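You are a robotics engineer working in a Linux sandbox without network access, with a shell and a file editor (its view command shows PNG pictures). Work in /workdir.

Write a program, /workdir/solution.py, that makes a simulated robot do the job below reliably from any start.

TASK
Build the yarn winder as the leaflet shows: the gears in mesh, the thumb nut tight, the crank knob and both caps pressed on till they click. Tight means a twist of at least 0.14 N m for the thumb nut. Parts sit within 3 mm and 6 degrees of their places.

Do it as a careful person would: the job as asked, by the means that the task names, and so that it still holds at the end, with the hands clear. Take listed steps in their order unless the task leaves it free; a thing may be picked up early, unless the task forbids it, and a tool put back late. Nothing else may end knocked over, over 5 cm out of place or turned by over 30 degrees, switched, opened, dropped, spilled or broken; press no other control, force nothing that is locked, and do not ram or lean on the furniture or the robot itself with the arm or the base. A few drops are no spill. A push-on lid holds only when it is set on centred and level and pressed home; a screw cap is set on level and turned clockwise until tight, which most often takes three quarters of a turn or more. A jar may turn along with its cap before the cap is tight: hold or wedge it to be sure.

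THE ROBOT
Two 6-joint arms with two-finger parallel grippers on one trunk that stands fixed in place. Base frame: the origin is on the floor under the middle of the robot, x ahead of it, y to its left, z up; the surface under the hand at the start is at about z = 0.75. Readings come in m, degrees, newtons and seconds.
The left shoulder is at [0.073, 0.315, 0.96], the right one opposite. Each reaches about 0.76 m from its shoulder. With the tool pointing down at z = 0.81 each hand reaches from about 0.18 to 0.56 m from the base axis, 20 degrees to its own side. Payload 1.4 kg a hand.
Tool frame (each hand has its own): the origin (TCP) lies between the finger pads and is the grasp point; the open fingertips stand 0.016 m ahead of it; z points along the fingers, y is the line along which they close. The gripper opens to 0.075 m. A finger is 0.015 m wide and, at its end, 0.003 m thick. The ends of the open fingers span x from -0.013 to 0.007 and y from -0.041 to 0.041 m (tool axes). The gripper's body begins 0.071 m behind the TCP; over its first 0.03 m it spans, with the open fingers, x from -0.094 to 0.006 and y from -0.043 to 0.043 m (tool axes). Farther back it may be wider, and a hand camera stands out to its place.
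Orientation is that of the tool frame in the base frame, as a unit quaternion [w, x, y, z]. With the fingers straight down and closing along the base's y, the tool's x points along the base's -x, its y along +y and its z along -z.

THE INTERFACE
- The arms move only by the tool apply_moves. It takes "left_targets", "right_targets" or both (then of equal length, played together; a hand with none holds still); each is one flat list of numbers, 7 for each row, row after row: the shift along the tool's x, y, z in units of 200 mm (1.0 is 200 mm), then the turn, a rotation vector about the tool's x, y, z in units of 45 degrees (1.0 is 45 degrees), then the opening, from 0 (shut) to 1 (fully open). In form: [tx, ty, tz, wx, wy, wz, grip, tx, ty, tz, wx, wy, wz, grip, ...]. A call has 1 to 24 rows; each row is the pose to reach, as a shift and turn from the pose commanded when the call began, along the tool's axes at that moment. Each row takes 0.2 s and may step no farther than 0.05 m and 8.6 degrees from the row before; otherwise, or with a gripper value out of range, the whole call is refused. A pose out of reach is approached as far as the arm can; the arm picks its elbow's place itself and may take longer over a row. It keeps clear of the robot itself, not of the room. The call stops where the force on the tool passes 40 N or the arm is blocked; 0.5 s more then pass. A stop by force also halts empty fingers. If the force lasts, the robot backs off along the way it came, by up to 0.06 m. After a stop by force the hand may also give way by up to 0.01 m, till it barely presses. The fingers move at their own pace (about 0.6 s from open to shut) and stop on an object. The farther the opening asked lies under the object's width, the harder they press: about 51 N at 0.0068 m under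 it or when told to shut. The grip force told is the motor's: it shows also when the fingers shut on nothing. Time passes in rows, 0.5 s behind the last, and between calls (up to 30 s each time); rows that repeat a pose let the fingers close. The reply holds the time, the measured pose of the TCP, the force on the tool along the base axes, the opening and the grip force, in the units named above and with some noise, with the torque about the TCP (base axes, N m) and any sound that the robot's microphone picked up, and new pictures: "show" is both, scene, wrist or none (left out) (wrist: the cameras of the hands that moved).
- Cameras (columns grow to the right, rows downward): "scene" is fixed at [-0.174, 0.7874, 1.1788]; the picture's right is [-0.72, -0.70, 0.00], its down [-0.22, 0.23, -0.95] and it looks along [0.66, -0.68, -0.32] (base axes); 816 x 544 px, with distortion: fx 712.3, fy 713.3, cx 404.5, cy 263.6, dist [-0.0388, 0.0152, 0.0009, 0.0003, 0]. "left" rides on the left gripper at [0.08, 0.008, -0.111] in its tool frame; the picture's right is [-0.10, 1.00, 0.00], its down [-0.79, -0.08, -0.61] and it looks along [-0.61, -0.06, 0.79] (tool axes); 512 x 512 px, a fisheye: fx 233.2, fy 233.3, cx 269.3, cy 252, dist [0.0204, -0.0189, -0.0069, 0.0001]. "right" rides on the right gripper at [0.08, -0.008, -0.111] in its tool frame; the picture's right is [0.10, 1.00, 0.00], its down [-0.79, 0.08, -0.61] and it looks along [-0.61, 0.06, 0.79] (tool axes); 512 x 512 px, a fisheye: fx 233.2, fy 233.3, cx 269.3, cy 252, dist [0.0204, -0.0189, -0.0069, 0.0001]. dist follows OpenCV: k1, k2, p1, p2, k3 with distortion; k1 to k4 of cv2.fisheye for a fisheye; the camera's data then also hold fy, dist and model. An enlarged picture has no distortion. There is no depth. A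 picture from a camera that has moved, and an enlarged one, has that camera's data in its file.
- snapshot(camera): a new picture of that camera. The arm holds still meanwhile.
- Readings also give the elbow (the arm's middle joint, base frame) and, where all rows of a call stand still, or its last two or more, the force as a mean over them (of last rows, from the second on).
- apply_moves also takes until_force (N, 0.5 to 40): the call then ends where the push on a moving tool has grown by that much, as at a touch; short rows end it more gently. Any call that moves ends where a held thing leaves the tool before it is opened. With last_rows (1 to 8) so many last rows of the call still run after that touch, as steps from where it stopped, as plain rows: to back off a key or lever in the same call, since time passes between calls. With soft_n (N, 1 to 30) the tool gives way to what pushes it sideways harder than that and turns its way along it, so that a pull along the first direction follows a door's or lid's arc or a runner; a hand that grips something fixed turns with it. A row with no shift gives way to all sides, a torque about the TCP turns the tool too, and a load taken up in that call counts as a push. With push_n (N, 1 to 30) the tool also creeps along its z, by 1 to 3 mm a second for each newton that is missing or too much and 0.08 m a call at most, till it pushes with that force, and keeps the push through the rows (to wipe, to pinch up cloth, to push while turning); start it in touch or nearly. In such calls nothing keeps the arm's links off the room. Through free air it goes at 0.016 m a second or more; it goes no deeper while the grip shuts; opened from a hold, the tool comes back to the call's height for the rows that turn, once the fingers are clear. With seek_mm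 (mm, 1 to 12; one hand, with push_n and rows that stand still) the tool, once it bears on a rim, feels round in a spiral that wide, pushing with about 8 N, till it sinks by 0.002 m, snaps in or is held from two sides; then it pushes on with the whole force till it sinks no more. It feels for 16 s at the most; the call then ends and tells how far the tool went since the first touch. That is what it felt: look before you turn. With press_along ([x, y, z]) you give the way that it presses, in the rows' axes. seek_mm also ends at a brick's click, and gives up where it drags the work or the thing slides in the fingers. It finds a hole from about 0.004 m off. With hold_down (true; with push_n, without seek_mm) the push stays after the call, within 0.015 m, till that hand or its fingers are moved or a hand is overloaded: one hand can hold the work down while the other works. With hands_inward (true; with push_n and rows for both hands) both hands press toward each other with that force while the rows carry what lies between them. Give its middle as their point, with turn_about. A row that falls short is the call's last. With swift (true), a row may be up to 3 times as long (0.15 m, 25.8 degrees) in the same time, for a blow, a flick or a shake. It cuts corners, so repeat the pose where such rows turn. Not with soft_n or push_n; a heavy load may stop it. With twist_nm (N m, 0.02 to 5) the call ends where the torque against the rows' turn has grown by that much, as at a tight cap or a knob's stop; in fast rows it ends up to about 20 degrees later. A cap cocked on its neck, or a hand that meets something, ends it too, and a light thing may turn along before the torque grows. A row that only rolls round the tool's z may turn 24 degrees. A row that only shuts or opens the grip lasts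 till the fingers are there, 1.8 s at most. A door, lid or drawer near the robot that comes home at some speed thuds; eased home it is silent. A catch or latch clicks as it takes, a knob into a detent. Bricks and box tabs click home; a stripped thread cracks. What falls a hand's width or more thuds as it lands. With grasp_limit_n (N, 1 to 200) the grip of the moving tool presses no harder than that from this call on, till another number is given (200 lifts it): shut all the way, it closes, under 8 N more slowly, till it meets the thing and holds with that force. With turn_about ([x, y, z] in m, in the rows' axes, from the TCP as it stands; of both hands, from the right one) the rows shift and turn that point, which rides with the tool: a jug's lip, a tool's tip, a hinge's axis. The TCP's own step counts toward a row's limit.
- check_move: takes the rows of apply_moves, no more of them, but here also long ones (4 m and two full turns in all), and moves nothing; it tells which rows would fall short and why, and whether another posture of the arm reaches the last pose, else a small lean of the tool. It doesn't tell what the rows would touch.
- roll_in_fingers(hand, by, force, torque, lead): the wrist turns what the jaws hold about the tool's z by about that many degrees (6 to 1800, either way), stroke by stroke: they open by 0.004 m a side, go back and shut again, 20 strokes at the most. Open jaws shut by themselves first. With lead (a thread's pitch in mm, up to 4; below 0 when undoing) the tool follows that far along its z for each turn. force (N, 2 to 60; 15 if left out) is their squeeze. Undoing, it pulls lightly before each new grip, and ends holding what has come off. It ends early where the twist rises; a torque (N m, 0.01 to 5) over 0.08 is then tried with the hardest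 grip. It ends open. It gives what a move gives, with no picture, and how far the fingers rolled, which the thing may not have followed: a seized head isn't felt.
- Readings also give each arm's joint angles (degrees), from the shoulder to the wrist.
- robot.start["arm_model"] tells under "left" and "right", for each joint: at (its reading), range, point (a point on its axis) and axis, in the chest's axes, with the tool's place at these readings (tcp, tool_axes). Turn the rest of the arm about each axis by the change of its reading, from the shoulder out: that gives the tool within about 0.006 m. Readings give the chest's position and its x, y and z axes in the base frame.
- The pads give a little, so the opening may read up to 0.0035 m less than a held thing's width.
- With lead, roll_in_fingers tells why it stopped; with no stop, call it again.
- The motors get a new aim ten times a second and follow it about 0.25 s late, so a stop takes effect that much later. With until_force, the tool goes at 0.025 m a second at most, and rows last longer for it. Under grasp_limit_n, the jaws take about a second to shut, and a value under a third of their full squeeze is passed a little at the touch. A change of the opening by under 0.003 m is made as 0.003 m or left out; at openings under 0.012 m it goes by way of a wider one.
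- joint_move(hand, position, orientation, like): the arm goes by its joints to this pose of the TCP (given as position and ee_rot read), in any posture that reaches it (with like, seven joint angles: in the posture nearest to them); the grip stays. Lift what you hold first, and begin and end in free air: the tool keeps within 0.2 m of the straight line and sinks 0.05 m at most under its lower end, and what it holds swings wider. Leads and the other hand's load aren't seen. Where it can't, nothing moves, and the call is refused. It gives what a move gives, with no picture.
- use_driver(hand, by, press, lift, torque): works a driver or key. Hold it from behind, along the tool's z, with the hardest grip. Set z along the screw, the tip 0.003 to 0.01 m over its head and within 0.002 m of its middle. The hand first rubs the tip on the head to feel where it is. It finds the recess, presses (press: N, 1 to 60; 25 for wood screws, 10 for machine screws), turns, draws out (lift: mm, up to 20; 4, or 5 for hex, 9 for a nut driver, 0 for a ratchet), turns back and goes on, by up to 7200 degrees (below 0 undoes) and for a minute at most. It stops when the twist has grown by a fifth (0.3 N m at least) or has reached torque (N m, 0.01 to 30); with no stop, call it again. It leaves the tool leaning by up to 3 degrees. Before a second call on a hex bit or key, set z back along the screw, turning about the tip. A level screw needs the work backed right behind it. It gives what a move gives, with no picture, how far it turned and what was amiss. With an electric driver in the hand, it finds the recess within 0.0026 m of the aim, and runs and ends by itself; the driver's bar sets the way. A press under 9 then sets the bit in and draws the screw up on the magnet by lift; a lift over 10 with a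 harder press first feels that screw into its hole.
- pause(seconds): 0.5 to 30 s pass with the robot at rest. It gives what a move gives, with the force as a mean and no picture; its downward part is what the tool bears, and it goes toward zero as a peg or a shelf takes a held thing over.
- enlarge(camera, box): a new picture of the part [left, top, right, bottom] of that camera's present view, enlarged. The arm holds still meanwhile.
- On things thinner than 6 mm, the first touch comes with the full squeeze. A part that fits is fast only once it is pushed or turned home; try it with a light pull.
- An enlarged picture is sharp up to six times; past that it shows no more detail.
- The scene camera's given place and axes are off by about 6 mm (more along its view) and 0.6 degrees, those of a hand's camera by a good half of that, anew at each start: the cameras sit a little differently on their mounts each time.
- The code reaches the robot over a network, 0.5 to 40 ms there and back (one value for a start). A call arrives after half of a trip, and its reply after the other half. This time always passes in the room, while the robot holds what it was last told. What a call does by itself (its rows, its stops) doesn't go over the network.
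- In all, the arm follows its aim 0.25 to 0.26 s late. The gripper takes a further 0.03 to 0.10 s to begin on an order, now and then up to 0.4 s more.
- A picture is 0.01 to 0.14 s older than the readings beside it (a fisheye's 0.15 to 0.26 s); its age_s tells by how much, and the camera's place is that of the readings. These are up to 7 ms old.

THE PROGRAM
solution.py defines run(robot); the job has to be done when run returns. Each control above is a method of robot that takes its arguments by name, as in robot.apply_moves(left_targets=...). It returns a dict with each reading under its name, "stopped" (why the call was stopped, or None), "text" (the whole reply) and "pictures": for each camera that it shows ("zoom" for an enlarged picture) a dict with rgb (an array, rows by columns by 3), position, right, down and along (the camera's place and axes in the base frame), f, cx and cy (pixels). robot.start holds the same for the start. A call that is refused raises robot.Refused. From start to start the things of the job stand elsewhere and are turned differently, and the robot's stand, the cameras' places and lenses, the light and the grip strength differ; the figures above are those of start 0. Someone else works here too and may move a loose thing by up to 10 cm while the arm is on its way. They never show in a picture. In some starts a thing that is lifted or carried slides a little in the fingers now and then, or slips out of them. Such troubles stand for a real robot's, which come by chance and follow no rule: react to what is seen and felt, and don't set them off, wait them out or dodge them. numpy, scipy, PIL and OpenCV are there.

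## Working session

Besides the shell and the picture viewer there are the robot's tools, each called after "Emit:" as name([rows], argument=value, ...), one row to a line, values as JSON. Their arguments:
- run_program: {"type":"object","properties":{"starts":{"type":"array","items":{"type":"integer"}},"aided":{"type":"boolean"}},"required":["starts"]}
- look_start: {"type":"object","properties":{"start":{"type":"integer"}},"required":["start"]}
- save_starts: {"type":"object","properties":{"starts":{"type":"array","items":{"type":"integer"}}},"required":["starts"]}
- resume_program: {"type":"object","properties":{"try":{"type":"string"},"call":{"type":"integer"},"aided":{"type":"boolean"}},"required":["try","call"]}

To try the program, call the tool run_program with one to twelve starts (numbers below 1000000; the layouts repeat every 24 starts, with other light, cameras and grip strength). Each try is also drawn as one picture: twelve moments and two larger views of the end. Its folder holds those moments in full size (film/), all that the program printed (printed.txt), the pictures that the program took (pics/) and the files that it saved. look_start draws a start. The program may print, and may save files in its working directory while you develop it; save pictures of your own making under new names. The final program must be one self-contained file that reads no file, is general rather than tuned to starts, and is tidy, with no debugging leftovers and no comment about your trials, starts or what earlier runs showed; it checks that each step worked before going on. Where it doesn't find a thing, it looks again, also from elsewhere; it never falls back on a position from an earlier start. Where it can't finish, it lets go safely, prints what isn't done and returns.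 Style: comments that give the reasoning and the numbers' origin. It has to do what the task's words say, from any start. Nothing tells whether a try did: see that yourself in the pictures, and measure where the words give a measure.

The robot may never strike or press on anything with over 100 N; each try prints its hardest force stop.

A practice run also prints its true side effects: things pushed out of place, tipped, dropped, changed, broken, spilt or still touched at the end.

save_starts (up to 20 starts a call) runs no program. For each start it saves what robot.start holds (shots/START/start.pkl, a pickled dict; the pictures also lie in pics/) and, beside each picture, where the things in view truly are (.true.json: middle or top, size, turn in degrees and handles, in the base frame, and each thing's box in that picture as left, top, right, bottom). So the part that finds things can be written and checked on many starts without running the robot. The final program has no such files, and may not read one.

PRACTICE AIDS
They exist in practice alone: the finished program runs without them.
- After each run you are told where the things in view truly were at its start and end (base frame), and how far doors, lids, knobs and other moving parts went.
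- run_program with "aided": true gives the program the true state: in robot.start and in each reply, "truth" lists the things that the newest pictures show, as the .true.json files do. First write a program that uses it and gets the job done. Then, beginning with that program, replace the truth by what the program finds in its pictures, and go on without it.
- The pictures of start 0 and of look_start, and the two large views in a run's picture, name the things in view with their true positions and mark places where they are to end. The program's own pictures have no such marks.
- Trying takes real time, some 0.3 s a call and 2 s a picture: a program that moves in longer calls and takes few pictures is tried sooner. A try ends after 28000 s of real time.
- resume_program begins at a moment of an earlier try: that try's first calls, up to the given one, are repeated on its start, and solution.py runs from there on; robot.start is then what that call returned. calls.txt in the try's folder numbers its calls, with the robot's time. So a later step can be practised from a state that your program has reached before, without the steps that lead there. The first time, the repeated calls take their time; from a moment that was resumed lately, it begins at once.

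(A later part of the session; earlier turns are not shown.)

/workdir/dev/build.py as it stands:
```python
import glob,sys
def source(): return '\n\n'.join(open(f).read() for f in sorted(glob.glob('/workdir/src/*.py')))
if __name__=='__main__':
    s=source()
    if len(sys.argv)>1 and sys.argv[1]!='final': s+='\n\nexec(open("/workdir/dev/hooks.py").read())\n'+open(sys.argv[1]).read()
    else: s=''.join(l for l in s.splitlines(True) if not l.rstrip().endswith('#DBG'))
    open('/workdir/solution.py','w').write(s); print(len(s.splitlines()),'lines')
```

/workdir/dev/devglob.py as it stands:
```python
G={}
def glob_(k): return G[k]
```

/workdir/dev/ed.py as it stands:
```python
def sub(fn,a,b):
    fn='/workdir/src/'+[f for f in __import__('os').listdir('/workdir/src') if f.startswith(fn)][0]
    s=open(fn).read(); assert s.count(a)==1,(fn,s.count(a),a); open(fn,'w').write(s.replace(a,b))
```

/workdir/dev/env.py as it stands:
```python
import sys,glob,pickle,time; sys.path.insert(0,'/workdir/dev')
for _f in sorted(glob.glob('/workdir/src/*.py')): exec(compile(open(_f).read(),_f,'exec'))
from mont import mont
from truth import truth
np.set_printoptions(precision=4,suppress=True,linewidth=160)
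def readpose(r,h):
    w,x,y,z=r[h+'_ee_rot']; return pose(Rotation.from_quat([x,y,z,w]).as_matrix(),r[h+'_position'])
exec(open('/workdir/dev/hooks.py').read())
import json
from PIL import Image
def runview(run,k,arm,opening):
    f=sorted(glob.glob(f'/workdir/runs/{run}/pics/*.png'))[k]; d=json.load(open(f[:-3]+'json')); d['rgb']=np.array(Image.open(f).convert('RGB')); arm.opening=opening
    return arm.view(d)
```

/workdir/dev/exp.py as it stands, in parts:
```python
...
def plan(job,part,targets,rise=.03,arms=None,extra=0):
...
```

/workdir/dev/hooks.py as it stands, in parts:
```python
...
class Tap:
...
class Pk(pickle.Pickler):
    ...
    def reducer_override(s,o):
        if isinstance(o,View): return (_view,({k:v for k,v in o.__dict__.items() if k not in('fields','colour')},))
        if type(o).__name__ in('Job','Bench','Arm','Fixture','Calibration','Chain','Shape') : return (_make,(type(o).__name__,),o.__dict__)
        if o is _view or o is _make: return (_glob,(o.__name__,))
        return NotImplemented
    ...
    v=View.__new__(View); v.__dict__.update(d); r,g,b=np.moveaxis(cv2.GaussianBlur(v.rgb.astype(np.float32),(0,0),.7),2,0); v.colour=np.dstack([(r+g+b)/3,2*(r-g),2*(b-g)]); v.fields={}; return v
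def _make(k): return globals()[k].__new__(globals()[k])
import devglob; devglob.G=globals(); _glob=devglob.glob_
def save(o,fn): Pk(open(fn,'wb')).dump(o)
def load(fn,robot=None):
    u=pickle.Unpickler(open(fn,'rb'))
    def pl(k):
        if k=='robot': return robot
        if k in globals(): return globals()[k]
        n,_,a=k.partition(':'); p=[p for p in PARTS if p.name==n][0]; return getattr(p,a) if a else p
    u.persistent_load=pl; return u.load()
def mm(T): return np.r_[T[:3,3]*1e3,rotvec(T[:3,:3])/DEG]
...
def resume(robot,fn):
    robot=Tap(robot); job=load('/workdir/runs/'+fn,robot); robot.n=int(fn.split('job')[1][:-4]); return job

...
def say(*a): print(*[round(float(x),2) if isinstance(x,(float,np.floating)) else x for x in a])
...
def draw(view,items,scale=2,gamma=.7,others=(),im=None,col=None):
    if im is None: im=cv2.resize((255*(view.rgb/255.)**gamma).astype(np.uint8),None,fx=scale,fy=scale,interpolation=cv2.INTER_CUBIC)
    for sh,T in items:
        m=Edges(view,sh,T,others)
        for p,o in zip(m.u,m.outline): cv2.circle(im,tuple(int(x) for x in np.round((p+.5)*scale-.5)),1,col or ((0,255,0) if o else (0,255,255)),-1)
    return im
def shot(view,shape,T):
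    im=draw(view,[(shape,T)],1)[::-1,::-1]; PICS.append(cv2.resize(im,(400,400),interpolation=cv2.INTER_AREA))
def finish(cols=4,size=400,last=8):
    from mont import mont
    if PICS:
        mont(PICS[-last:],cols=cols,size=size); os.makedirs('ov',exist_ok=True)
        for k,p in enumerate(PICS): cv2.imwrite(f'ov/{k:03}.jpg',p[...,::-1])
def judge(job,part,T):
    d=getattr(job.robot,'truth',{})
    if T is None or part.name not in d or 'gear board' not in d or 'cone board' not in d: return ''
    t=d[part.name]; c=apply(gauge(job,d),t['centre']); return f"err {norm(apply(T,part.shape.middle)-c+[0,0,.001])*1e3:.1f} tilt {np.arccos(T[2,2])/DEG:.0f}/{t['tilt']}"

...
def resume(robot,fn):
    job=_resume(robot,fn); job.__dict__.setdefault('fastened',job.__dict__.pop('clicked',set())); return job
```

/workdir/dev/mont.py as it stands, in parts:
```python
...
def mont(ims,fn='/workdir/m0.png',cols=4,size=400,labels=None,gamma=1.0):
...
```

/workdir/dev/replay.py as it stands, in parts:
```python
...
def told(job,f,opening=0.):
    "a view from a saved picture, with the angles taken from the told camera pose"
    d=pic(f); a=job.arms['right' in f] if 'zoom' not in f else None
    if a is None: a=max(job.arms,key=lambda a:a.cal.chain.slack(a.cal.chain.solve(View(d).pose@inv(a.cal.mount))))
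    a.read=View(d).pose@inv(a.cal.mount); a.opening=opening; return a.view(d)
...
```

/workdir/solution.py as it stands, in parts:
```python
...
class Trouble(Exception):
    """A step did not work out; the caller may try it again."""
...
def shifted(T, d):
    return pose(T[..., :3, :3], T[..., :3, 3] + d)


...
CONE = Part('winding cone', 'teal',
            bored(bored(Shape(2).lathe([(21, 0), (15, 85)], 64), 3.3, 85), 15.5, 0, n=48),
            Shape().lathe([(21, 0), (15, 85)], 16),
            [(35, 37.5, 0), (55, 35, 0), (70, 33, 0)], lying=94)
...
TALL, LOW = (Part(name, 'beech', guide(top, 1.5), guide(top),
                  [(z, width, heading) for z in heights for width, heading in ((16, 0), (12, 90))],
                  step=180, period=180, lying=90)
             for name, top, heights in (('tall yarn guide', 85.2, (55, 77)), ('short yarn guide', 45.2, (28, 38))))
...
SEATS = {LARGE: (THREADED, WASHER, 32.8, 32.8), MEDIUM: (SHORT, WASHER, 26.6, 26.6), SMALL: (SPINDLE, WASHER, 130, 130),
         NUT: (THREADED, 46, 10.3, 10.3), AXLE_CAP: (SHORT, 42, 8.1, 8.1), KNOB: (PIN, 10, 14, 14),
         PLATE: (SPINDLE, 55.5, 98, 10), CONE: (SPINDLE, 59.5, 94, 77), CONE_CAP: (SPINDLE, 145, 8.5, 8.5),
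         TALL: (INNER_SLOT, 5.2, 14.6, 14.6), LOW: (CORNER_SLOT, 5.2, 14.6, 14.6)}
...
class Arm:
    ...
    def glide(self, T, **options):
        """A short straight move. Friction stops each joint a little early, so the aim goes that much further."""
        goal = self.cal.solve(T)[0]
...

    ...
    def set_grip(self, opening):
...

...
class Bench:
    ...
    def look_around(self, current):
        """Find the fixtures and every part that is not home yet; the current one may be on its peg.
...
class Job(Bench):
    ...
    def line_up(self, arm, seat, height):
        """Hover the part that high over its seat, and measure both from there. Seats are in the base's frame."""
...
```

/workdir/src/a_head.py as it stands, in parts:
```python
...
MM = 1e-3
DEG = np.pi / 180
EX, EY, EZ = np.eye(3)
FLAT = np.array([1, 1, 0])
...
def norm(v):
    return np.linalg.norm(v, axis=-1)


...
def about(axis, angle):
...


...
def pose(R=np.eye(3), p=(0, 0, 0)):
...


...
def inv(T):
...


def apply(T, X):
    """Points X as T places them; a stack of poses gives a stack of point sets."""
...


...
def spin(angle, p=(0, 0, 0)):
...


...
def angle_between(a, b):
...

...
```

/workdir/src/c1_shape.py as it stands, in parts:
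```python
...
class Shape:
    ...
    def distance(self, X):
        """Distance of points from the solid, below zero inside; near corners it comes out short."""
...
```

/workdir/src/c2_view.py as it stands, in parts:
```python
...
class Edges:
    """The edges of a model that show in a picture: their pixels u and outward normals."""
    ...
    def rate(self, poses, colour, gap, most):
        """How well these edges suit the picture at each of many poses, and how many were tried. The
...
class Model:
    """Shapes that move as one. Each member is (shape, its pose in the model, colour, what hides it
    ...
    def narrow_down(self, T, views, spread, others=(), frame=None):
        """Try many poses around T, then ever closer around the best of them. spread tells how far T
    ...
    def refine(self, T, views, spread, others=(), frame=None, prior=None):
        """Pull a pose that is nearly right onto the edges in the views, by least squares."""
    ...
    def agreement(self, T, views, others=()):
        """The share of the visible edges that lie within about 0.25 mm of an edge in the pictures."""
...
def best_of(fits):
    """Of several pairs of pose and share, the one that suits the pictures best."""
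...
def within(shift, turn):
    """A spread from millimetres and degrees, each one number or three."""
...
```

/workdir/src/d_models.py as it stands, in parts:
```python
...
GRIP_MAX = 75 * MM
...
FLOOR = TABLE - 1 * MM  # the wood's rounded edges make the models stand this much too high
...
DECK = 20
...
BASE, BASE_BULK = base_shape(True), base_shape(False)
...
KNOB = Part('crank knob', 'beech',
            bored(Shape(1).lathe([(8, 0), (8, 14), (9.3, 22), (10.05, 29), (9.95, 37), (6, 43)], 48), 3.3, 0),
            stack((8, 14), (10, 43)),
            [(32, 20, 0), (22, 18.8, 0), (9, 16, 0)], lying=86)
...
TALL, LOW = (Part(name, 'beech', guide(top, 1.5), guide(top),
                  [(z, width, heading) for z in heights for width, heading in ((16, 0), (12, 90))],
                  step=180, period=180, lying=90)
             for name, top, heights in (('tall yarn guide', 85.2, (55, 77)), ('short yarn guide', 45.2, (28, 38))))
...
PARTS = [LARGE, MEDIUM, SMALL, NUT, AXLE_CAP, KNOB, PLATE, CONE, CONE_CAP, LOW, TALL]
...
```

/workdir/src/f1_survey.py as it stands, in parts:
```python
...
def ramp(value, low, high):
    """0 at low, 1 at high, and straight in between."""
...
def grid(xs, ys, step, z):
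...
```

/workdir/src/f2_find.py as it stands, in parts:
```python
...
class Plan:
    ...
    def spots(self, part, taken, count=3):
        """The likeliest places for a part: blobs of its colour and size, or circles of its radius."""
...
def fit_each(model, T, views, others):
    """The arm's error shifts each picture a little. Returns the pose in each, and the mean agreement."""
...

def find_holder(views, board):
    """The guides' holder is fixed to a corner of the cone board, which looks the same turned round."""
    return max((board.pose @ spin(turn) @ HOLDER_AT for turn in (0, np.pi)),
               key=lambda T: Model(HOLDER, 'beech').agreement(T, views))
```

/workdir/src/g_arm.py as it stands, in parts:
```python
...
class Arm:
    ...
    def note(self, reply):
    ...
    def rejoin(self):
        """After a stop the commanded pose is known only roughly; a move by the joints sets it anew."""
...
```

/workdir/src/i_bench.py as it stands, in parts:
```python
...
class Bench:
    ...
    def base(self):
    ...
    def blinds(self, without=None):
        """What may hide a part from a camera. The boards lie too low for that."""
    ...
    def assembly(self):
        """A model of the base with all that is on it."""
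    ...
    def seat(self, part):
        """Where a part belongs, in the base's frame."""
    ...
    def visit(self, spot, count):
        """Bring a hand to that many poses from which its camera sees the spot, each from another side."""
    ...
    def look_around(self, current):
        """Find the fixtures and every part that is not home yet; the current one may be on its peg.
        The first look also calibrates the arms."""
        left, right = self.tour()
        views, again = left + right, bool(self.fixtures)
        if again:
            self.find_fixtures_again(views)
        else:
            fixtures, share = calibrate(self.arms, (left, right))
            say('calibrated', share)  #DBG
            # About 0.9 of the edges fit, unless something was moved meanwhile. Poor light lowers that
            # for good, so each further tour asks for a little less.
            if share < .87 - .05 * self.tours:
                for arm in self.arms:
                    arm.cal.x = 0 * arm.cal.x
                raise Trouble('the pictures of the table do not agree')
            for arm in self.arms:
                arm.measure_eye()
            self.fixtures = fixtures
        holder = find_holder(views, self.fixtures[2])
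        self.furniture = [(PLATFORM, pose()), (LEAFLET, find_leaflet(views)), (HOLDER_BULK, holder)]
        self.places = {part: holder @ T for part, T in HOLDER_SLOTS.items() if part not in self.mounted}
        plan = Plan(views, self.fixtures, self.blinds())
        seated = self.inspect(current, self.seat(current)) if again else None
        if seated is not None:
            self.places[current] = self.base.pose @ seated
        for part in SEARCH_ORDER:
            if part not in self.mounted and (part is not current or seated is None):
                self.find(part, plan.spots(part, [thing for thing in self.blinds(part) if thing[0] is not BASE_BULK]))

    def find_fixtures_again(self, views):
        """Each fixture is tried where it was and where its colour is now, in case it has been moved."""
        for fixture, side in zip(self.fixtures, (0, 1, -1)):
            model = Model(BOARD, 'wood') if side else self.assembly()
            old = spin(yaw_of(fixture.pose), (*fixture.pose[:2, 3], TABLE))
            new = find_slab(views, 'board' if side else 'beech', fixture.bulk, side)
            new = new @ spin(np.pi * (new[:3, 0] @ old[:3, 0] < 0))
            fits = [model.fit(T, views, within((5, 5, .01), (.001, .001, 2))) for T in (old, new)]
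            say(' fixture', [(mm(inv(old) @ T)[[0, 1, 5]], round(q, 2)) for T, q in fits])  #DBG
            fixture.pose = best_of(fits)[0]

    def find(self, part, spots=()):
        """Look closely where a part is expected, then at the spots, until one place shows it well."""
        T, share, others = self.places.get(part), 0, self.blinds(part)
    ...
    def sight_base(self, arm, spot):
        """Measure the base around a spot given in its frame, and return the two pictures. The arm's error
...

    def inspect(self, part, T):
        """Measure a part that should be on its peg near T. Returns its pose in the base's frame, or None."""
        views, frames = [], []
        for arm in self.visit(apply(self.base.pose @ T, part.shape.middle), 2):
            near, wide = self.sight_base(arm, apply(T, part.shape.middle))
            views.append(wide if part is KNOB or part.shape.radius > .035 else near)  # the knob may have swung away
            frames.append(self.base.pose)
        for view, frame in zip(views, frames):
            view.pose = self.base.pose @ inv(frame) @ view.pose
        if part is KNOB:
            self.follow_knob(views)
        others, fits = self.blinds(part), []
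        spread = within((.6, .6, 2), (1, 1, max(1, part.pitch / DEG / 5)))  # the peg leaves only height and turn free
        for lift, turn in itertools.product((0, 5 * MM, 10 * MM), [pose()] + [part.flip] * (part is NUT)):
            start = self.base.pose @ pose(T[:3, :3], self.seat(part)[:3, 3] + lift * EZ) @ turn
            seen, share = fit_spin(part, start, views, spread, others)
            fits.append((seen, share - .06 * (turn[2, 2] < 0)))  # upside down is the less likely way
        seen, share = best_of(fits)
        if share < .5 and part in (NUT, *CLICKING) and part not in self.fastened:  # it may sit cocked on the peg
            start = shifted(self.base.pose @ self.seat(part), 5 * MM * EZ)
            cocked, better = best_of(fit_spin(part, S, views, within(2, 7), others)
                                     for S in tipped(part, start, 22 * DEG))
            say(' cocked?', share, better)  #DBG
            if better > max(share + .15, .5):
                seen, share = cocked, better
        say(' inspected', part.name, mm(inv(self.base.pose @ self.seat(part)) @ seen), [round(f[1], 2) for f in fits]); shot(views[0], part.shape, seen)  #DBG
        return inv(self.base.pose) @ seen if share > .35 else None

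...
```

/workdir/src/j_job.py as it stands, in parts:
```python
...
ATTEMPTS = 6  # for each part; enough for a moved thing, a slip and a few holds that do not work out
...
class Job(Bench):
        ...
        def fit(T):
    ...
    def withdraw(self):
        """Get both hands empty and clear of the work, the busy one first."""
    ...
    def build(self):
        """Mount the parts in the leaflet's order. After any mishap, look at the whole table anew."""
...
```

```bash
cd /workdir && sed -n 28,145p src/a_head.py | grep -A7 'def pose\|def about\|def apply\|def spin' | head -50; grep -n -A8 '^def grid' src/*.py; python3 - <<'EOF'
exec(open('/workdir/dev/ed.py').read())
sub('f2', """def find_holder(views, board):
""", """def fallen(part, spot, views, others):
    \"\"\"Search round a spot for a long part that has fallen among other things. It is laid down at every place and
    heading, at the slope that brings its middle lowest, and the few poses that suit the views best are fitted.\"\"\"
    step, reach = 4 * MM, 28  # cells to each side: 55 mm for its middle, and half the longest part
    cells = spot * FLAT + grid(*[(-reach * step, (reach + .5) * step)] * 2, step, 0)
    tops = np.full(cells.shape[:2], FLOOR)
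    for z in FLOOR + np.arange(1, 70, 2) * MM:  # it would not stay on anything higher
        points = cells.reshape(-1, 3) + z * EZ
        solid = np.any([shape.distance(apply(inv(T), points)) < 0 for shape, T in others], 0)
        tops[solid.reshape(tops.shape)] = z + 1 * MM
    middles = cells[reach // 2:-reach // 2, reach // 2:-reach // 2].reshape(-1, 3)
    slopes, marks = np.arange(-45, 46, 5) * DEG, np.linspace(-.48, .48, 13) * part.height
    tries = []
    for heading in np.arange(0, 360, 8) * DEG:
        turns = about(EZ, heading) @ about(EY, np.pi / 2 - slopes)
        line = middles[:, None, None] + marks[:, None] * turns[:, None, :, 2]  # by place, slope and mark
        index = np.round((line - cells[0, 0])[..., :2] / step).astype(int)
        heights = (tops[index[..., 0], index[..., 1]] - line[..., 2]).max(2) + 7 * MM  # half its thickness
        poses = pose(turns[heights.argmin(1)], middles + np.outer(heights.min(1), EZ))
        for roll in (0, np.pi / 2)[:1 + bool(part.period)]:
            rolled = spin(roll) @ pose(p=-part.shape.middle)
            level = pose(turns[len(slopes) // 2], spot) @ rolled
            edges = [Edges(view, part.shape, level) for view in views]
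            ratings = sum(found.rate(poses @ rolled, part.colour, 2.5 * MM, 60)[0] for found in edges if len(found.u) > 8)
            tries += [(poses[k] @ rolled, ratings[k]) for k in np.argsort(ratings)[-2:]]
    tries = [part.model.narrow_down(T, views, within(3, 5), others) for T, _ in sorted(tries, key=lambda found: -found[1])[:30]]
    say('  fallen', [round(float(t[1]), 2) for t in tries])  #DBG
    fits = [part.model.fit(T, views, within(1.5, 3), others)[0] for T, _ in sorted(tries, key=lambda found: -found[1])[:6]]
    return best_of((T, fit_each(part.model, T, views, others)[1]) for T in fits)


def find_holder(views, board):
""")
EOF
cat > dev/tfallen.py <<'EOF'
exec(open('/workdir/dev/replay.py').read())
run='055_start2412'
job=load(f'/workdir/runs/{run}/job776.pkl',None)
views=[told(job,f'/workdir/runs/{run}/pics/{k}_zoom.png') for k in (902,906,961)]
job.places={}
spot=apply(job.base.pose,np.array([90,0,27])*MM)
t=time.time(); T,share=fallen(TALL,spot,views,job.blinds(TALL)); print(time.time()-t,share,apply(T,TALL.shape.middle),angle_between(T[:3,2],EZ)/DEG)
mont([draw(v,[(TALL.shape,T)]) for v in views],cols=3,size=440)
EOF
export OMP_NUM_THREADS=1; python3 dev/tfallen.py
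```

```text
def about(axis, angle):
    return rot(np.multiply.outer(angle, axis))


def rotvec(R):
    return Rotation.from_matrix(R.reshape(-1, 3, 3)).as_rotvec().reshape(R.shape[:-1])


def pose(R=np.eye(3), p=(0, 0, 0)):
    p = np.asarray(p, float)
    T = np.zeros(np.broadcast_shapes(R.shape[:-2], p.shape[:-1]) + (4, 4))
    T[..., :3, :3], T[..., :3, 3], T[..., 3, 3] = R, p, 1
    return T


def turned_by(R, v):
--
def apply(T, X):
    """Points X as T places them; a stack of poses gives a stack of point sets."""
    X = np.asarray(X, float)
    shift = T[..., None, :3, 3] if T.ndim > 2 and X.ndim > 1 else T[..., :3, 3]
    return X @ np.swapaxes(T[..., :3, :3], -1, -2) + shift


def twist(d):
--
def spin(angle, p=(0, 0, 0)):
    return pose(about(EZ, angle), p)


def yaw_of(T):
    return np.arctan2(T[1, 0], T[0, 0])


src/f1_survey.py:48:def grid(xs, ys, step, z):
src/f1_survey.py-49-    x, y = np.meshgrid(np.arange(*xs, step), np.arange(*ys, step), indexing='ij')
src/f1_survey.py-50-    return np.dstack([x, y, np.full_like(x, z)])
src/f1_survey.py-51-
src/f1_survey.py-52-
src/f1_survey.py-53-def overlay(views, points, image_of, others=()):
src/f1_survey.py-54-    """What the views show at each point of a grid, and how much each view counts there."""
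src/f1_survey.py-55-    values, weights = [], []
src/f1_survey.py-56-    for view in views:
  fallen [0.63, 0.55, 0.46, 0.61, 0.59, 0.6, 0.6, 0.63, 0.51, 0.66, 0.62, 0.45, 0.54, 0.39, 0.5, 0.52, 0.6, 0.63, 0.62, 0.44, 0.53, 0.59, 0.45, 0.47, 0.63, 0.42, 0.52, 0.59, 0.43, 0.45]
4.0816309452056885 0.25016265801945486 [0.47 0.02 0.8 ] 120.52351706947638
```

View /workdir/m0.png

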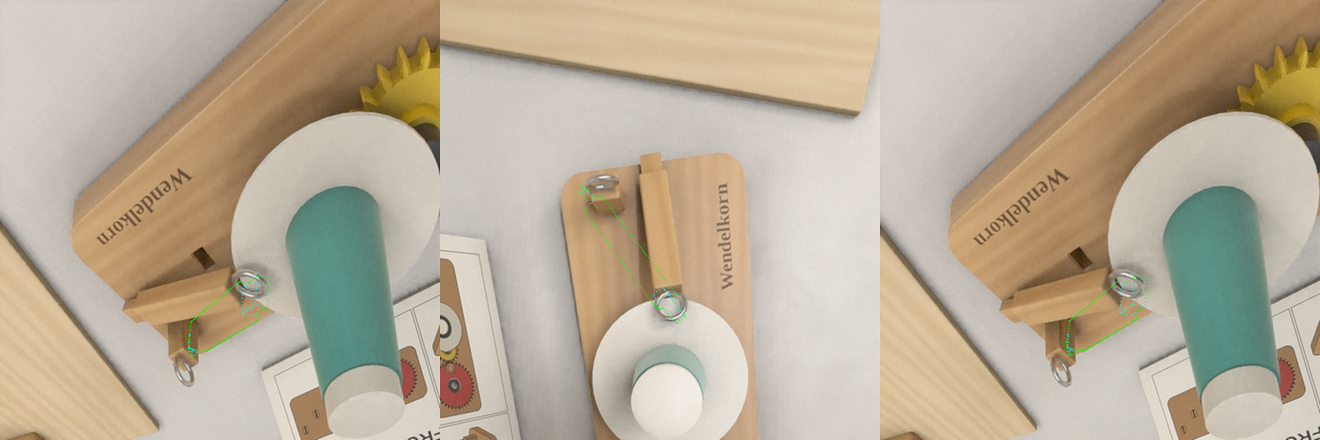

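```bash
cd /workdir && grep -n -A22 '^def likeness' src/f1_survey.py | cut -c1-150; cat > dev/tfallen2.py <<'EOF'
exec(open('/workdir/dev/replay.py').read())
run='055_start2412'
job=load(f'/workdir/runs/{run}/job776.pkl',None)
views=[told(job,f'/workdir/runs/{run}/pics/{k}_zoom.png') for k in (902,906)]
job.places={}
B=job.base.pose; others=job.blinds(TALL)
for v in views:
    T,s=job.assembly().fit(B,[v],within(3,.5)); v.pose=B@inv(T)@v.pose; print('base',s)
best=[]
for tilt in (60,66,72):
  for roll in (0,90):
    T=B@pose(about(EZ,np.pi+3*DEG)@about(EY,tilt*DEG)@about(EZ,roll*DEG),np.array([100,-1.5,48])*MM)@pose(p=-TALL.shape.middle)
    T1,r=TALL.model.narrow_down(T,views,within(2,3),others)
    T2=TALL.model.refine(T1,views,within(2,3),others)
    print(tilt,roll,round(r,2),round(TALL.model.agreement(T2,views,others),2),apply(inv(B)@T2,TALL.shape.middle)*1e3,angle_between(T2[:3,2],EZ)/DEG)
    best.append((T2,TALL.model.agreement(T2,views,others)))
T=best_of(best)[0]
mont([draw(v,[(TALL.shape,T)]) for v in views],cols=2,size=560)
EOF
export OMP_NUM_THREADS=1; python3 dev/tfallen2.py
```

```text
19:def likeness(view, colour):
20-    """How well each pixel suits a material, from 0 to 1. Tints are taken against the table's
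21-    grey, which removes the cast of the lamp and of the camera."""
22-    if colour not in view.fields:
23-        rgb = cv2.GaussianBlur(view.rgb.astype(np.float32), (0, 0), .7) * np.float32(view.white.mean() / view.white)
24-        grey = rgb.mean(2)
25-        red, blue = (2 * (rgb[..., k] - rgb[..., 1]) / (grey + 4) for k in (0, 2))
26-        light = grey / np.percentile(grey[grey > 15], 75)  # the table fills most of a picture
27-        view.fields[colour] = np.ascontiguousarray(MATERIALS[colour](red, blue, light))
28-    return view.fields[colour]
29-
30-
31-# From the red tint r, the blue tint b and the brightness g. Each ramp spans the gap between a material's
32-# values, as read off the pictures, and those of the nearest other one. 'wood' takes in beech and board.
33-MATERIALS = {
34-    'wood': lambda r, b, g: ramp(r - b, .15, .6),
35-    'beech': lambda r, b, g: ramp(r, .38, .55) * ramp(-b, .2, .4) * ramp(r, 1.3, 1.),
36-    'board': lambda r, b, g: ramp(r - b, .35, .6) * ramp(r, .56, .42),
37-    'red': lambda r, b, g: ramp(r, 1.1, 1.9),
38-    'yellow': lambda r, b, g: ramp(-b, .85, 1.35) * ramp(r, 1.4, .9),
39-    'blue': lambda r, b, g: ramp(b, .25, .9),
40-    'teal': lambda r, b, g: ramp(-r, .2, .8) * ramp(b, .7, .3),
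41-    'black': lambda r, b, g: ramp(np.hypot(r, b), .5, .25) * ramp(g, .68, .42),
base 0.665361324170374
base 0.7695888104274444
60 0 0.66 0.64 [100.68  -2.93  45.09] 62.7144586936425
60 90 0.53 0.39 [100.72  -3.02  45.61] 58.64534814714652
66 0 0.68 0.63 [100.81  -2.93  44.81] 62.66665430249798
66 90 0.54 0.42 [99.6  -3.17 45.48] 60.41104378558583
72 0 0.63 0.62 [99.2  -3.13 45.86] 64.30202781763023
72 90 0.51 0.38 [101.34  -4.8   46.6 ] 65.27472246371269
```

View /workdir/m0.png

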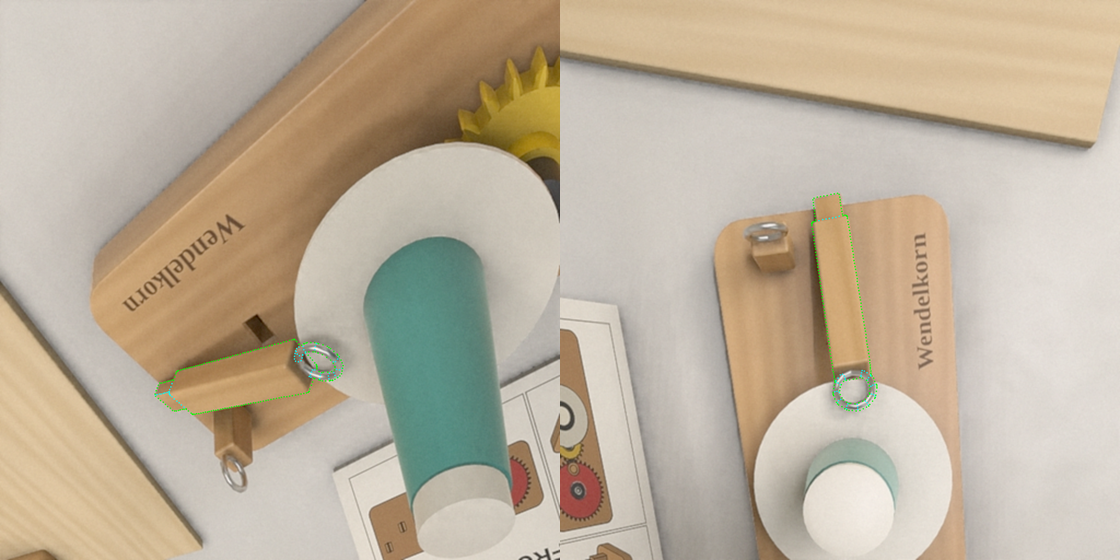

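```bash
cd /workdir && sed -n 41,47p src/f1_survey.py && python3 - <<'EOF'
exec(open('/workdir/dev/ed.py').read())
s=open('/workdir/src/f2_find.py').read()
a=s.index('def fallen('); b=s.index('def find_holder(')
new='''def fallen(part, spot, views, others):
    """Search round a spot for a long part that has fallen on the base. It is laid down at every place and heading,
    at the slope that brings its middle lowest. Colour does not tell wood from wood, so only contrast counts."""
    step, reach = 3 * MM, 36  # cells to each side: 54 mm for its middle, and as much again for its ends
    cells = spot * FLAT + grid(*[(-reach * step, (reach + .5) * step)] * 2, step, 0)
    tops = np.full(cells.shape[:2], FLOOR)
    for z in FLOOR + np.arange(1, 70, 2) * MM:  # it would not stay on anything higher than the plate
        points = cells.reshape(-1, 3) + z * EZ
        solid = np.any([shape.distance(apply(inv(T), points)) < 0 for shape, T in others], 0)
        tops[solid.reshape(tops.shape)] = z + 1 * MM
    middles = cells[reach // 2:-reach // 2, reach // 2:-reach // 2].reshape(-1, 3)
    slopes, marks = np.arange(-45, 46, 3) * DEG, np.linspace(-.48, .48, 13) * part.height
    model, tries = Model(part.shape, 'any'), []
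    for heading in np.arange(0, 360, 6) * DEG:
        turns = about(EZ, heading) @ about(EY, np.pi / 2 - slopes)
        line = middles[:, None, None] + marks[:, None] * turns[:, None, :, 2]  # by place, slope and mark
        index = np.round((line - cells[0, 0])[..., :2] / step).astype(int)
        heights = (tops[index[..., 0], index[..., 1]] - line[..., 2]).max(2) + 6 * MM  # half its thickness
        poses = pose(turns[heights.argmin(1)], middles + np.outer(heights.min(1), EZ))
        for roll in (0, np.pi / 2)[:1 + bool(part.period)]:
            rolled = spin(roll) @ pose(p=-part.shape.middle)
            edges = [Edges(view, part.shape, pose(turns[len(slopes) // 2], spot) @ rolled) for view in views]
            ratings = sum(found.rate(poses @ rolled, 'any', 2 * MM, 60)[0] for found in edges if len(found.u) > 8)
            tries += [(poses[k] @ rolled, ratings[k]) for k in np.argsort(ratings)[-2:]]

    def best(count):
        return [T for T, _ in sorted(tries, key=lambda found: -found[1])[:count]]

    TRIES[:] = sorted(tries, key=lambda found: -found[1])  #DBG
    tries = [model.narrow_down(T, views, within(2.5, 4), others) for T in best(40)]
    TRIES2[:] = sorted(tries, key=lambda found: -found[1])  #DBG
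    return best_of(model.fit(T, views, within(1.5, 3), others) for T in best(8))


TRIES, TRIES2 = [], []  #DBG
'''
open('/workdir/src/f2_find.py','w').write(s[:a]+new+s[b:])
sub('f1', "    'wood': lambda r, b, g: ramp(r - b, .15, .6),\n", "    'any': lambda r, b, g: np.ones_like(g),\n    'wood': lambda r, b, g: ramp(r - b, .15, .6),\n")
EOF
cat > dev/tfallen.py <<'EOF'
exec(open('/workdir/dev/replay.py').read())
run='055_start2412'
job=load(f'/workdir/runs/{run}/job776.pkl',None)
views=[told(job,f'/workdir/runs/{run}/pics/{k}_zoom.png') for k in (902,906)]
job.places={}; B=job.base.pose
for v in views:
    T,s=job.assembly().fit(B,[v],within(3,.5)); v.pose=B@inv(T)@v.pose
spot=apply(job.base.pose,np.array([90,0,27])*MM)
t=time.time(); T,share=fallen(TALL,spot,views,job.blinds(TALL)); print(time.time()-t,share,apply(inv(B)@T,TALL.shape.middle)*1e3,angle_between(T[:3,2],EZ)/DEG)
for L in (TRIES,TRIES2):
    print([(k,round(float(r),2)) for k,(S,r) in enumerate(L) if norm(apply(inv(B)@S,TALL.shape.middle)*1e3-[100.7,-2.9,45])<8 and (inv(B)@S)[0,2]<-.8], [round(float(r),2) for S,r in L[:8]])
mont([draw(v,[(TALL.shape,T)]) for v in views],cols=3,size=440)
EOF
export OMP_NUM_THREADS=1; python3 dev/tfallen.py
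```

```text
    'black': lambda r, b, g: ramp(np.hypot(r, b), .5, .25) * ramp(g, .68, .42),
    'white': lambda r, b, g: ramp(np.hypot(r, b), .42, .22) * ramp(g, .4, .6),
}


# ---------------------------------------------------------------- base, boards and calibration

4.179055213928223 0.6593177346290825 [101.37  -2.88  44.78] 63.106818804462804
[(0, 82.53), (2, 81.71), (5, 79.66), (6, 78.8), (7, 78.49), (8, 78.27), (28, 74.52), (29, 74.44), (34, 73.95), (49, 72.51), (50, 72.29), (56, 71.75), (64, 71.22), (66, 71.07), (69, 70.65), (70, 70.63), (71, 70.49), (74, 69.8), (75, 69.58), (82, 69.02), (88, 68.7), (94, 68.21), (127, 66.08), (129, 65.94), (137, 65.59), (152, 64.89)] [82.53, 82.17, 81.71, 81.11, 79.86, 79.66, 78.8, 78.49]
[(0, 0.65), (1, 0.64), (2, 0.64), (3, 0.63), (11, 0.55), (12, 0.53), (13, 0.51), (15, 0.5), (29, 0.46), (35, 0.41)] [0.65, 0.64, 0.64, 0.63, 0.59, 0.58, 0.58, 0.57]
```

```bash
cd /workdir && python3 - <<'EOF'
exec(open('/workdir/dev/ed.py').read())
s=open('/workdir/src/f2_find.py').read()
a=s.index('def fallen('); b=s.index('def find_holder(')
new='''def fallen(part, spot, views, others):
    """Search round a spot for a long part that has fallen on the base and may lean on what is mounted there.
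    It is tried at every place, standing and lying at every heading, with the slope that brings its middle lowest.
    Colour does not tell wood from wood, so only contrast counts. Returns the best pose and its agreement."""
    step, reach = 3 * MM, 36  # cells to each side: 54 mm for its middle, and as much again for its ends
    cells = spot * FLAT + grid(*[(-reach * step, (reach + .5) * step)] * 2, step, 0)
    tops = np.full(cells.shape[:2], FLOOR)
    for z in FLOOR + np.arange(1, 70, 2) * MM:  # it would not stay on anything higher than the plate
        solid = [shape.distance(apply(inv(T), cells.reshape(-1, 3) + z * EZ)) < 0 for shape, T in others]
        tops[np.any(solid, 0).reshape(tops.shape)] = z + 1 * MM
    middles = cells[reach // 2:-reach // 2, reach // 2:-reach // 2].reshape(-1, 3)
    marks, sloping = np.linspace(-.48, .48, 13) * part.height, about(EY, np.arange(45, 136, 3) * DEG)
    model, tries = Model(part.shape, 'any'), []
    for turns in [np.eye(3)[None], *about(EZ, np.arange(0, 360, 6)[:, None] * DEG) @ sloping]:
        axis = middles[:, None, None] + marks[:, None] * turns[:, None, :, 2]  # by place, slope and mark
        i, j = np.moveaxis(np.round((axis - cells[0, 0])[..., :2] / step).astype(int), -1, 0)
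        heights = (tops[i, j] - axis[..., 2]).max(2) + part.shape.high[0] * norm(turns[:, :2, 2])
        places = pose(turns[heights.argmin(1)], middles + np.outer(heights.min(1), EZ))
        for roll in (0, 90) if part.period == np.pi else (0,):
            centred = spin(roll * DEG) @ pose(p=-part.shape.middle)
            edges = [Edges(view, part.shape, pose(turns[len(turns) // 2], spot) @ centred) for view in views]
            rated = [found.rate(places @ centred, 'any', 2 * MM, 60) for found in edges if len(found.u) > 8]
            rating = sum(total / tried for total, tried in rated) + np.zeros(len(places))
            tries += [(places[k] @ centred, rating[k]) for k in rating.argsort()[-2:]]

    def best(count):
        return [T for T, _ in sorted(tries, key=lambda found: -found[1])[:count]]

    tries = [model.narrow_down(T, views, within(2.5, 4), others) for T in best(40)]
    return best_of(model.fit(T, views, within(1.5, 3), others) for T in best(8))


'''
open('/workdir/src/f2_find.py','w').write(s[:a]+new+s[b:])
sub('i', """                self.find(part, plan.spots(part, [thing for thing in self.blinds(part) if thing[0] is not BASE_BULK]))
""", """                self.find(part, plan.spots(part, [thing for thing in self.blinds(part) if thing[0] is not BASE_BULK]))
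        if current not in self.places and current.height > 40 * MM:
            self.search_base(current)

    def search_base(self, part):
        \"\"\"Look closely along the base, from the part's seat on. The plan is blind to wood that lies on wood.\"\"\"
        for x in sorted((-.09, 0, .09), key=lambda x: abs(x - self.seat(part)[0, 3])):
            spot = np.array([x, 0, DECK * MM])
            views = [wide for _, wide in self.views_on_base(spot, 3)]
            T, share = fallen(part, apply(self.base.pose, spot), views, self.blinds(part))
            say('fallen', part.name, x, share, mm(inv(self.base.pose) @ T), judge(self, part, T)); [shot(view, part.shape, T) for view in views]; save((self, part, spot, views, dict(self.robot.truth)), f'fallen{self.robot.n}.pkl')  #DBG
            if share > .4:
                self.places[part] = T
                return
""")
sub('i', """    def inspect(self, part, T):
        \"\"\"Measure a part that should be on its peg near T. Returns its pose in the base's frame, or None.\"\"\"
        views, frames = [], []
        for arm in self.visit(apply(self.base.pose @ T, part.shape.middle), 2):
            near, wide = self.sight_base(arm, apply(T, part.shape.middle))
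            views.append(wide if part is KNOB or part.shape.radius > .035 else near)  # the knob may have swung away
            frames.append(self.base.pose)
        for view, frame in zip(views, frames):
            view.pose = self.base.pose @ inv(frame) @ view.pose
""", """    def views_on_base(self, spot, count):
        \"\"\"A near and a wide picture of a spot in the base's frame from that many sides, set in line by the base.\"\"\"
        pairs, frames = [], []
        for arm in self.visit(apply(self.base.pose, spot), count):
            pairs.append(self.sight_base(arm, spot))
            frames.append(self.base.pose)
        for pair, frame in zip(pairs, frames):
            for view in pair:
                view.pose = self.base.pose @ inv(frame) @ view.pose
        return pairs

    def inspect(self, part, T):
        \"\"\"Measure a part that should be on its peg near T. Returns its pose in the base's frame, or None.\"\"\"
        views = [wide if part is KNOB or part.shape.radius > .035 else near  # the knob may have swung away
                 for near, wide in self.views_on_base(apply(T, part.shape.middle), 2)]
""")
EOF
sed -i '/^for L in/,+1d' dev/tfallen.py; export OMP_NUM_THREADS=1; python3 dev/tfallen.py; python3 -c "
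exec(open('/workdir/dev/env.py').read())
print([(p.name,round(p.height*1e3),p.period==np.pi,round(p.shape.high[0]*1e3,1)) for p in PARTS if p.height>.04])"; sed -n 788,800p runs/055_start2412/calls.txt; grep -n '^79[0-9] \|^80[0-3] ' runs/055_start2412/calls.log | sed 's/  */ /g' | cut -c1-150
```

```text
4.184858560562134 0.67031560464499 [101.38  -2.84  44.71] 63.052201287833654
[('small gear', 42, False, np.float64(17.1)), ('crank knob', 43, False, np.float64(10.1)), ('winding cone', 85, False, np.float64(21.0)), ('short yarn guide', 64, True, np.float64(5.9)), ('tall yarn guide', 104, True, np.float64(5.9))]
788 1481.8 s enlarge
789 1485.7 s apply_moves
790 1489.4 s apply_moves
791 1493.2 s apply_moves
792 1496.9 s apply_moves
793 1500.6 s apply_moves
794 1502.2 s apply_moves
795 1503.9 s apply_moves
796 1509.3 s apply_moves
797 1510.2 s apply_moves
798 1511.0 s joint_move
799 1513.5 s apply_moves
800 1513.5 s snapshot
591:790 right rows 16 lag [-0.12 -0.9 -0.7 -0.04 0.45 -0.05] at [ 36.12 50.46 -24.41 48.27 21.84 -53. ] xyz [454.6 24.2 834.8] slack 18 
592:791 right rows 16 lag [-0.15 -0.7 -1.05 0.24 0.43 -0.11] at [ 36.23 50.78 -24.97 48.59 21.8 -52.92] xyz [454.7 25.3 834.6] slack 18 
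593:792 right rows 16 lag [-0.15 -1.01 -0.47 -0.53 0.43 -0.1 ] at [ 36.02 50.12 -23.77 47.64 21.82 -53.13] xyz [455.4 23.5 834.9] slack 18 
594:793 right rows 16 lag [-0.24 -0.34 -0.36 0.03 0.46 -0.29] at [ 35.95 50.44 -22.99 47.91 21.86 -53.28] xyz [451.1 19.7 828.2] slack 19 stopped in r
595:794 right rows 4 lag [-0.02 0.01 0.02 -0.03 -0.02 0.06] at [ 35.93 50.45 -22.97 47.88 21.84 -53.22] xyz [451.2 19.5 828. ] slack 20 
596:795 right rows 6 lag [ 0.03 0.68 0.06 0.01 -0. 0.07] at [ 35.72 49.12 -28.21 55.02 21.92 -53.45] xyz [451.5 17.6 860.8] slack 17 
597:796 right rows 24 lag [ 0.45 0.29 -0.07 0.15 -0.02 -0.01] at [-36.46 5.37 3.69 75.63 0.93 -7.9 ] xyz [ 279.3 -466.1 1000.1] slack 0 
598:797 right rows 2 lag [ 0.44 0.32 -0.07 0.17 0.09 -0.03] at [-36.48 5.4 3.68 75.65 1.04 -7.91] xyz [ 279.4 -465.9 1000. ] slack 13 
599:799 left rows 10 lag [-0.12 1.31 -1.48 1.01 0.46 -0.45] at [ 23.69 31.4 -28.6 83.67 0.14 -2.1 ] xyz [405. 450. 990.7] slack 2 
600:801 left rows 10 lag [-0.09 1.18 -1.07 0.65 0.22 -0.23] at [ 4.34 22.7 -12.38 61.29 2.32 -5.75] xyz [466.7 333.2 976.8] slack 11 
601:803 left rows 12 lag [ 0.01 0.56 -0.69 0.09 -0.01 -0.2 ] at [-12.65 22.58 -9.59 87.39 16.93 -15.59] xyz [350.5 272.9 982.1] slack 1 
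```

```bash
cd /workdir && cat > dev/p_fallen.py <<'EOF'
STRICT=False; ATTEMPTS=4
def run(robot):
    start = robot.start
    job = resume(robot, '055_start2412/job776.pkl'); robot = job.robot
    for a in job.arms:
        a.note(start); a.aim = a.read; a.grip = a.opening / GRIP_MAX; a.rejoin()
    del job.places[TALL]
    out = sys.stdout; sys.stdout = open('log.txt', 'w', buffering=1)
    job.build(); job.withdraw()
    sys.stdout = out; finish()
    print(''.join(l for l in open('log.txt') if l.startswith(('While', 'fallen', 'grasp', 'found'))), len(job.mounted))
EOF
python3 dev/build.py dev/p_fallen.py
```

```text
2376 lines
```

Emit:
resume_program(try="055_start2412", call=798)

```text
start 2412: the program ran to its end; ended at 1946 s after 170 calls; force stops 0; side effects: none; picture: runs/056_start2412/film.png
truly, at the start (base frame, m): yarn winder base middle [0.453, 0.115, 0.827], turned -89.0 degrees; large gear middle [0.464, 0.491, 0.77], turned 1.0 degrees; medium gear middle [0.3, 0.274, 0.763], turned -178.0 degrees; small gear middle [0.467, 0.302, 0.779], turned -145.0 degrees; yarn plate middle [0.401, -0.211, 0.766], turned -6.0 degrees; winding cone middle [0.504, -0.096, 0.8], turned 118.0 degrees; tall yarn guide middle [0.518, -0.205, 0.814], turned -104.0 degrees; short yarn guide middle [0.504, -0.264, 0.794], turned -104.0 degrees; thumb nut middle [0.453, 0.382, 0.765], turned 102.0 degrees; axle cap middle [0.392, 0.448, 0.764], turned 6.0 degrees; crank knob middle [0.405, 0.342, 0.768], turned -177.0 degrees; cone cap middle [0.268, -0.197, 0.756], turned 89.0 degrees; cone board middle [0.429, -0.173, 0.762], turned -104.0 degrees; gear board middle [0.405, 0.395, 0.754], turned -90.0 degrees; yarn winder leaflet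 middle [0.66, 0.209, 0.883], turned -90.0 degrees
truly, at the end (base frame, m): yarn winder base middle [0.452, 0.116, 0.827], turned -89.0 degrees; large gear middle [0.45, 0.204, 0.787], turned 70.0 degrees; medium gear middle [0.452, 0.134, 0.784], turned -42.0 degrees; yarn plate middle [0.453, 0.093, 0.815], turned 25.0 degrees; winding cone middle [0.453, 0.094, 0.853], turned 142.0 degrees; tall yarn guide middle [0.454, 0.024, 0.81], turned -88.0 degrees; short yarn guide middle [0.48, -0.01, 0.79], turned -89.0 degrees; thumb nut middle [0.45, 0.204, 0.805], turned 63.0 degrees; axle cap middle [0.452, 0.134, 0.8], turned 9.0 degrees; crank knob middle [0.461, 0.235, 0.807], turned 97.0 degrees; cone cap middle [0.453, 0.093, 0.903], turned 120.0 degrees; gear board middle [0.405, 0.395, 0.754], turned -90.0 degrees; cone board middle [0.427, -0.173, 0.762], turned -104.0 degrees
While fitting the tall yarn guide: the tall yarn guide is nowhere to be seen.
found tall yarn guide 0.0 
fallen tall yarn guide 0.09 0.68 [ 147.93   -1.21   22.41   93.51    2.19 -151.08] 
grasp tall yarn guide right 4 90.0 10.61
found tall yarn guide 0.65 
grasp tall yarn guide right 6 70.0 4.46
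 11
```

```bash
cd /workdir && rm -rf bak/src_c12b && cp -r src bak/src_c12b && cat > dev/p_drop.py <<'EOF'
STRICT=False; ATTEMPTS=4
class Dropper(Job):
    "lets go of some parts once, just over their pegs, to rehearse the recovery"
    def peck(self, arm, seat):
        part = arm.part
        if part in self.todo:
            self.todo.remove(part)
            seat = self.line_up(arm, seat, (SEATS[part][2] + 4) * MM)
            a = self.dice.uniform(0, 2 * np.pi); r = self.dice.uniform(5, 14) * MM if part is not CONE else 26 * MM
            arm.glide(shifted(arm.tool, [r * np.cos(a), r * np.sin(a), 0]), step=.008)
            arm.part = None; arm.set_grip(arm.width + 6 * MM)
            raise Trouble('DROPPED')
        return super().peck(arm, seat)
def run(robot):
    import traceback
    robot = Tap(robot); job = Dropper(robot)
    job.todo = [KNOB, LOW, TALL]; job.dice = np.random.default_rng(int(abs(robot.start['left_position'][0]) * 1e6 + abs(robot.start['left_wrist_force'][0]) * 10))
    out = sys.stdout; sys.stdout = open('log.txt', 'w', buffering=1); err = ''
    try:
        job.build()
        for part in list(PARTS):
            if part in (KNOB, LOW) and part not in job.mounted:
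                PARTS.remove(part); job.withdraw(); job.look_around(PARTS[-1]); job.build()
        job.withdraw()
    except Exception: err = traceback.format_exc()[-500:]; print(err)
    sys.stdout = out; finish()
    print(''.join(l.split(': ', 1)[1] if l.startswith('While') else l[:36] + '\n' for l in open('log.txt') if l.startswith(('While', 'fallen')))[-900:] + err + 'END', len(job.mounted), robot.n, round(robot.time))
EOF
python3 - <<'EOF'
s=open('/workdir/dev/hooks.py').read()
s=s.replace("in('Job','Bench',","in('Job','Dropper','Bench',").replace("def _make(k): return globals()[k].__new__(globals()[k])","def _make(k):\n    k=k if k in globals() else 'Job'\n    return globals()[k].__new__(globals()[k])")
open('/workdir/dev/hooks.py','w').write(s)
EOF
python3 dev/build.py dev/p_drop.py && python3 -c "
import runpy; g=runpy.run_path('solution.py'); print('loads', 'run' in g)"
```

```text
2392 lines
loads True
```

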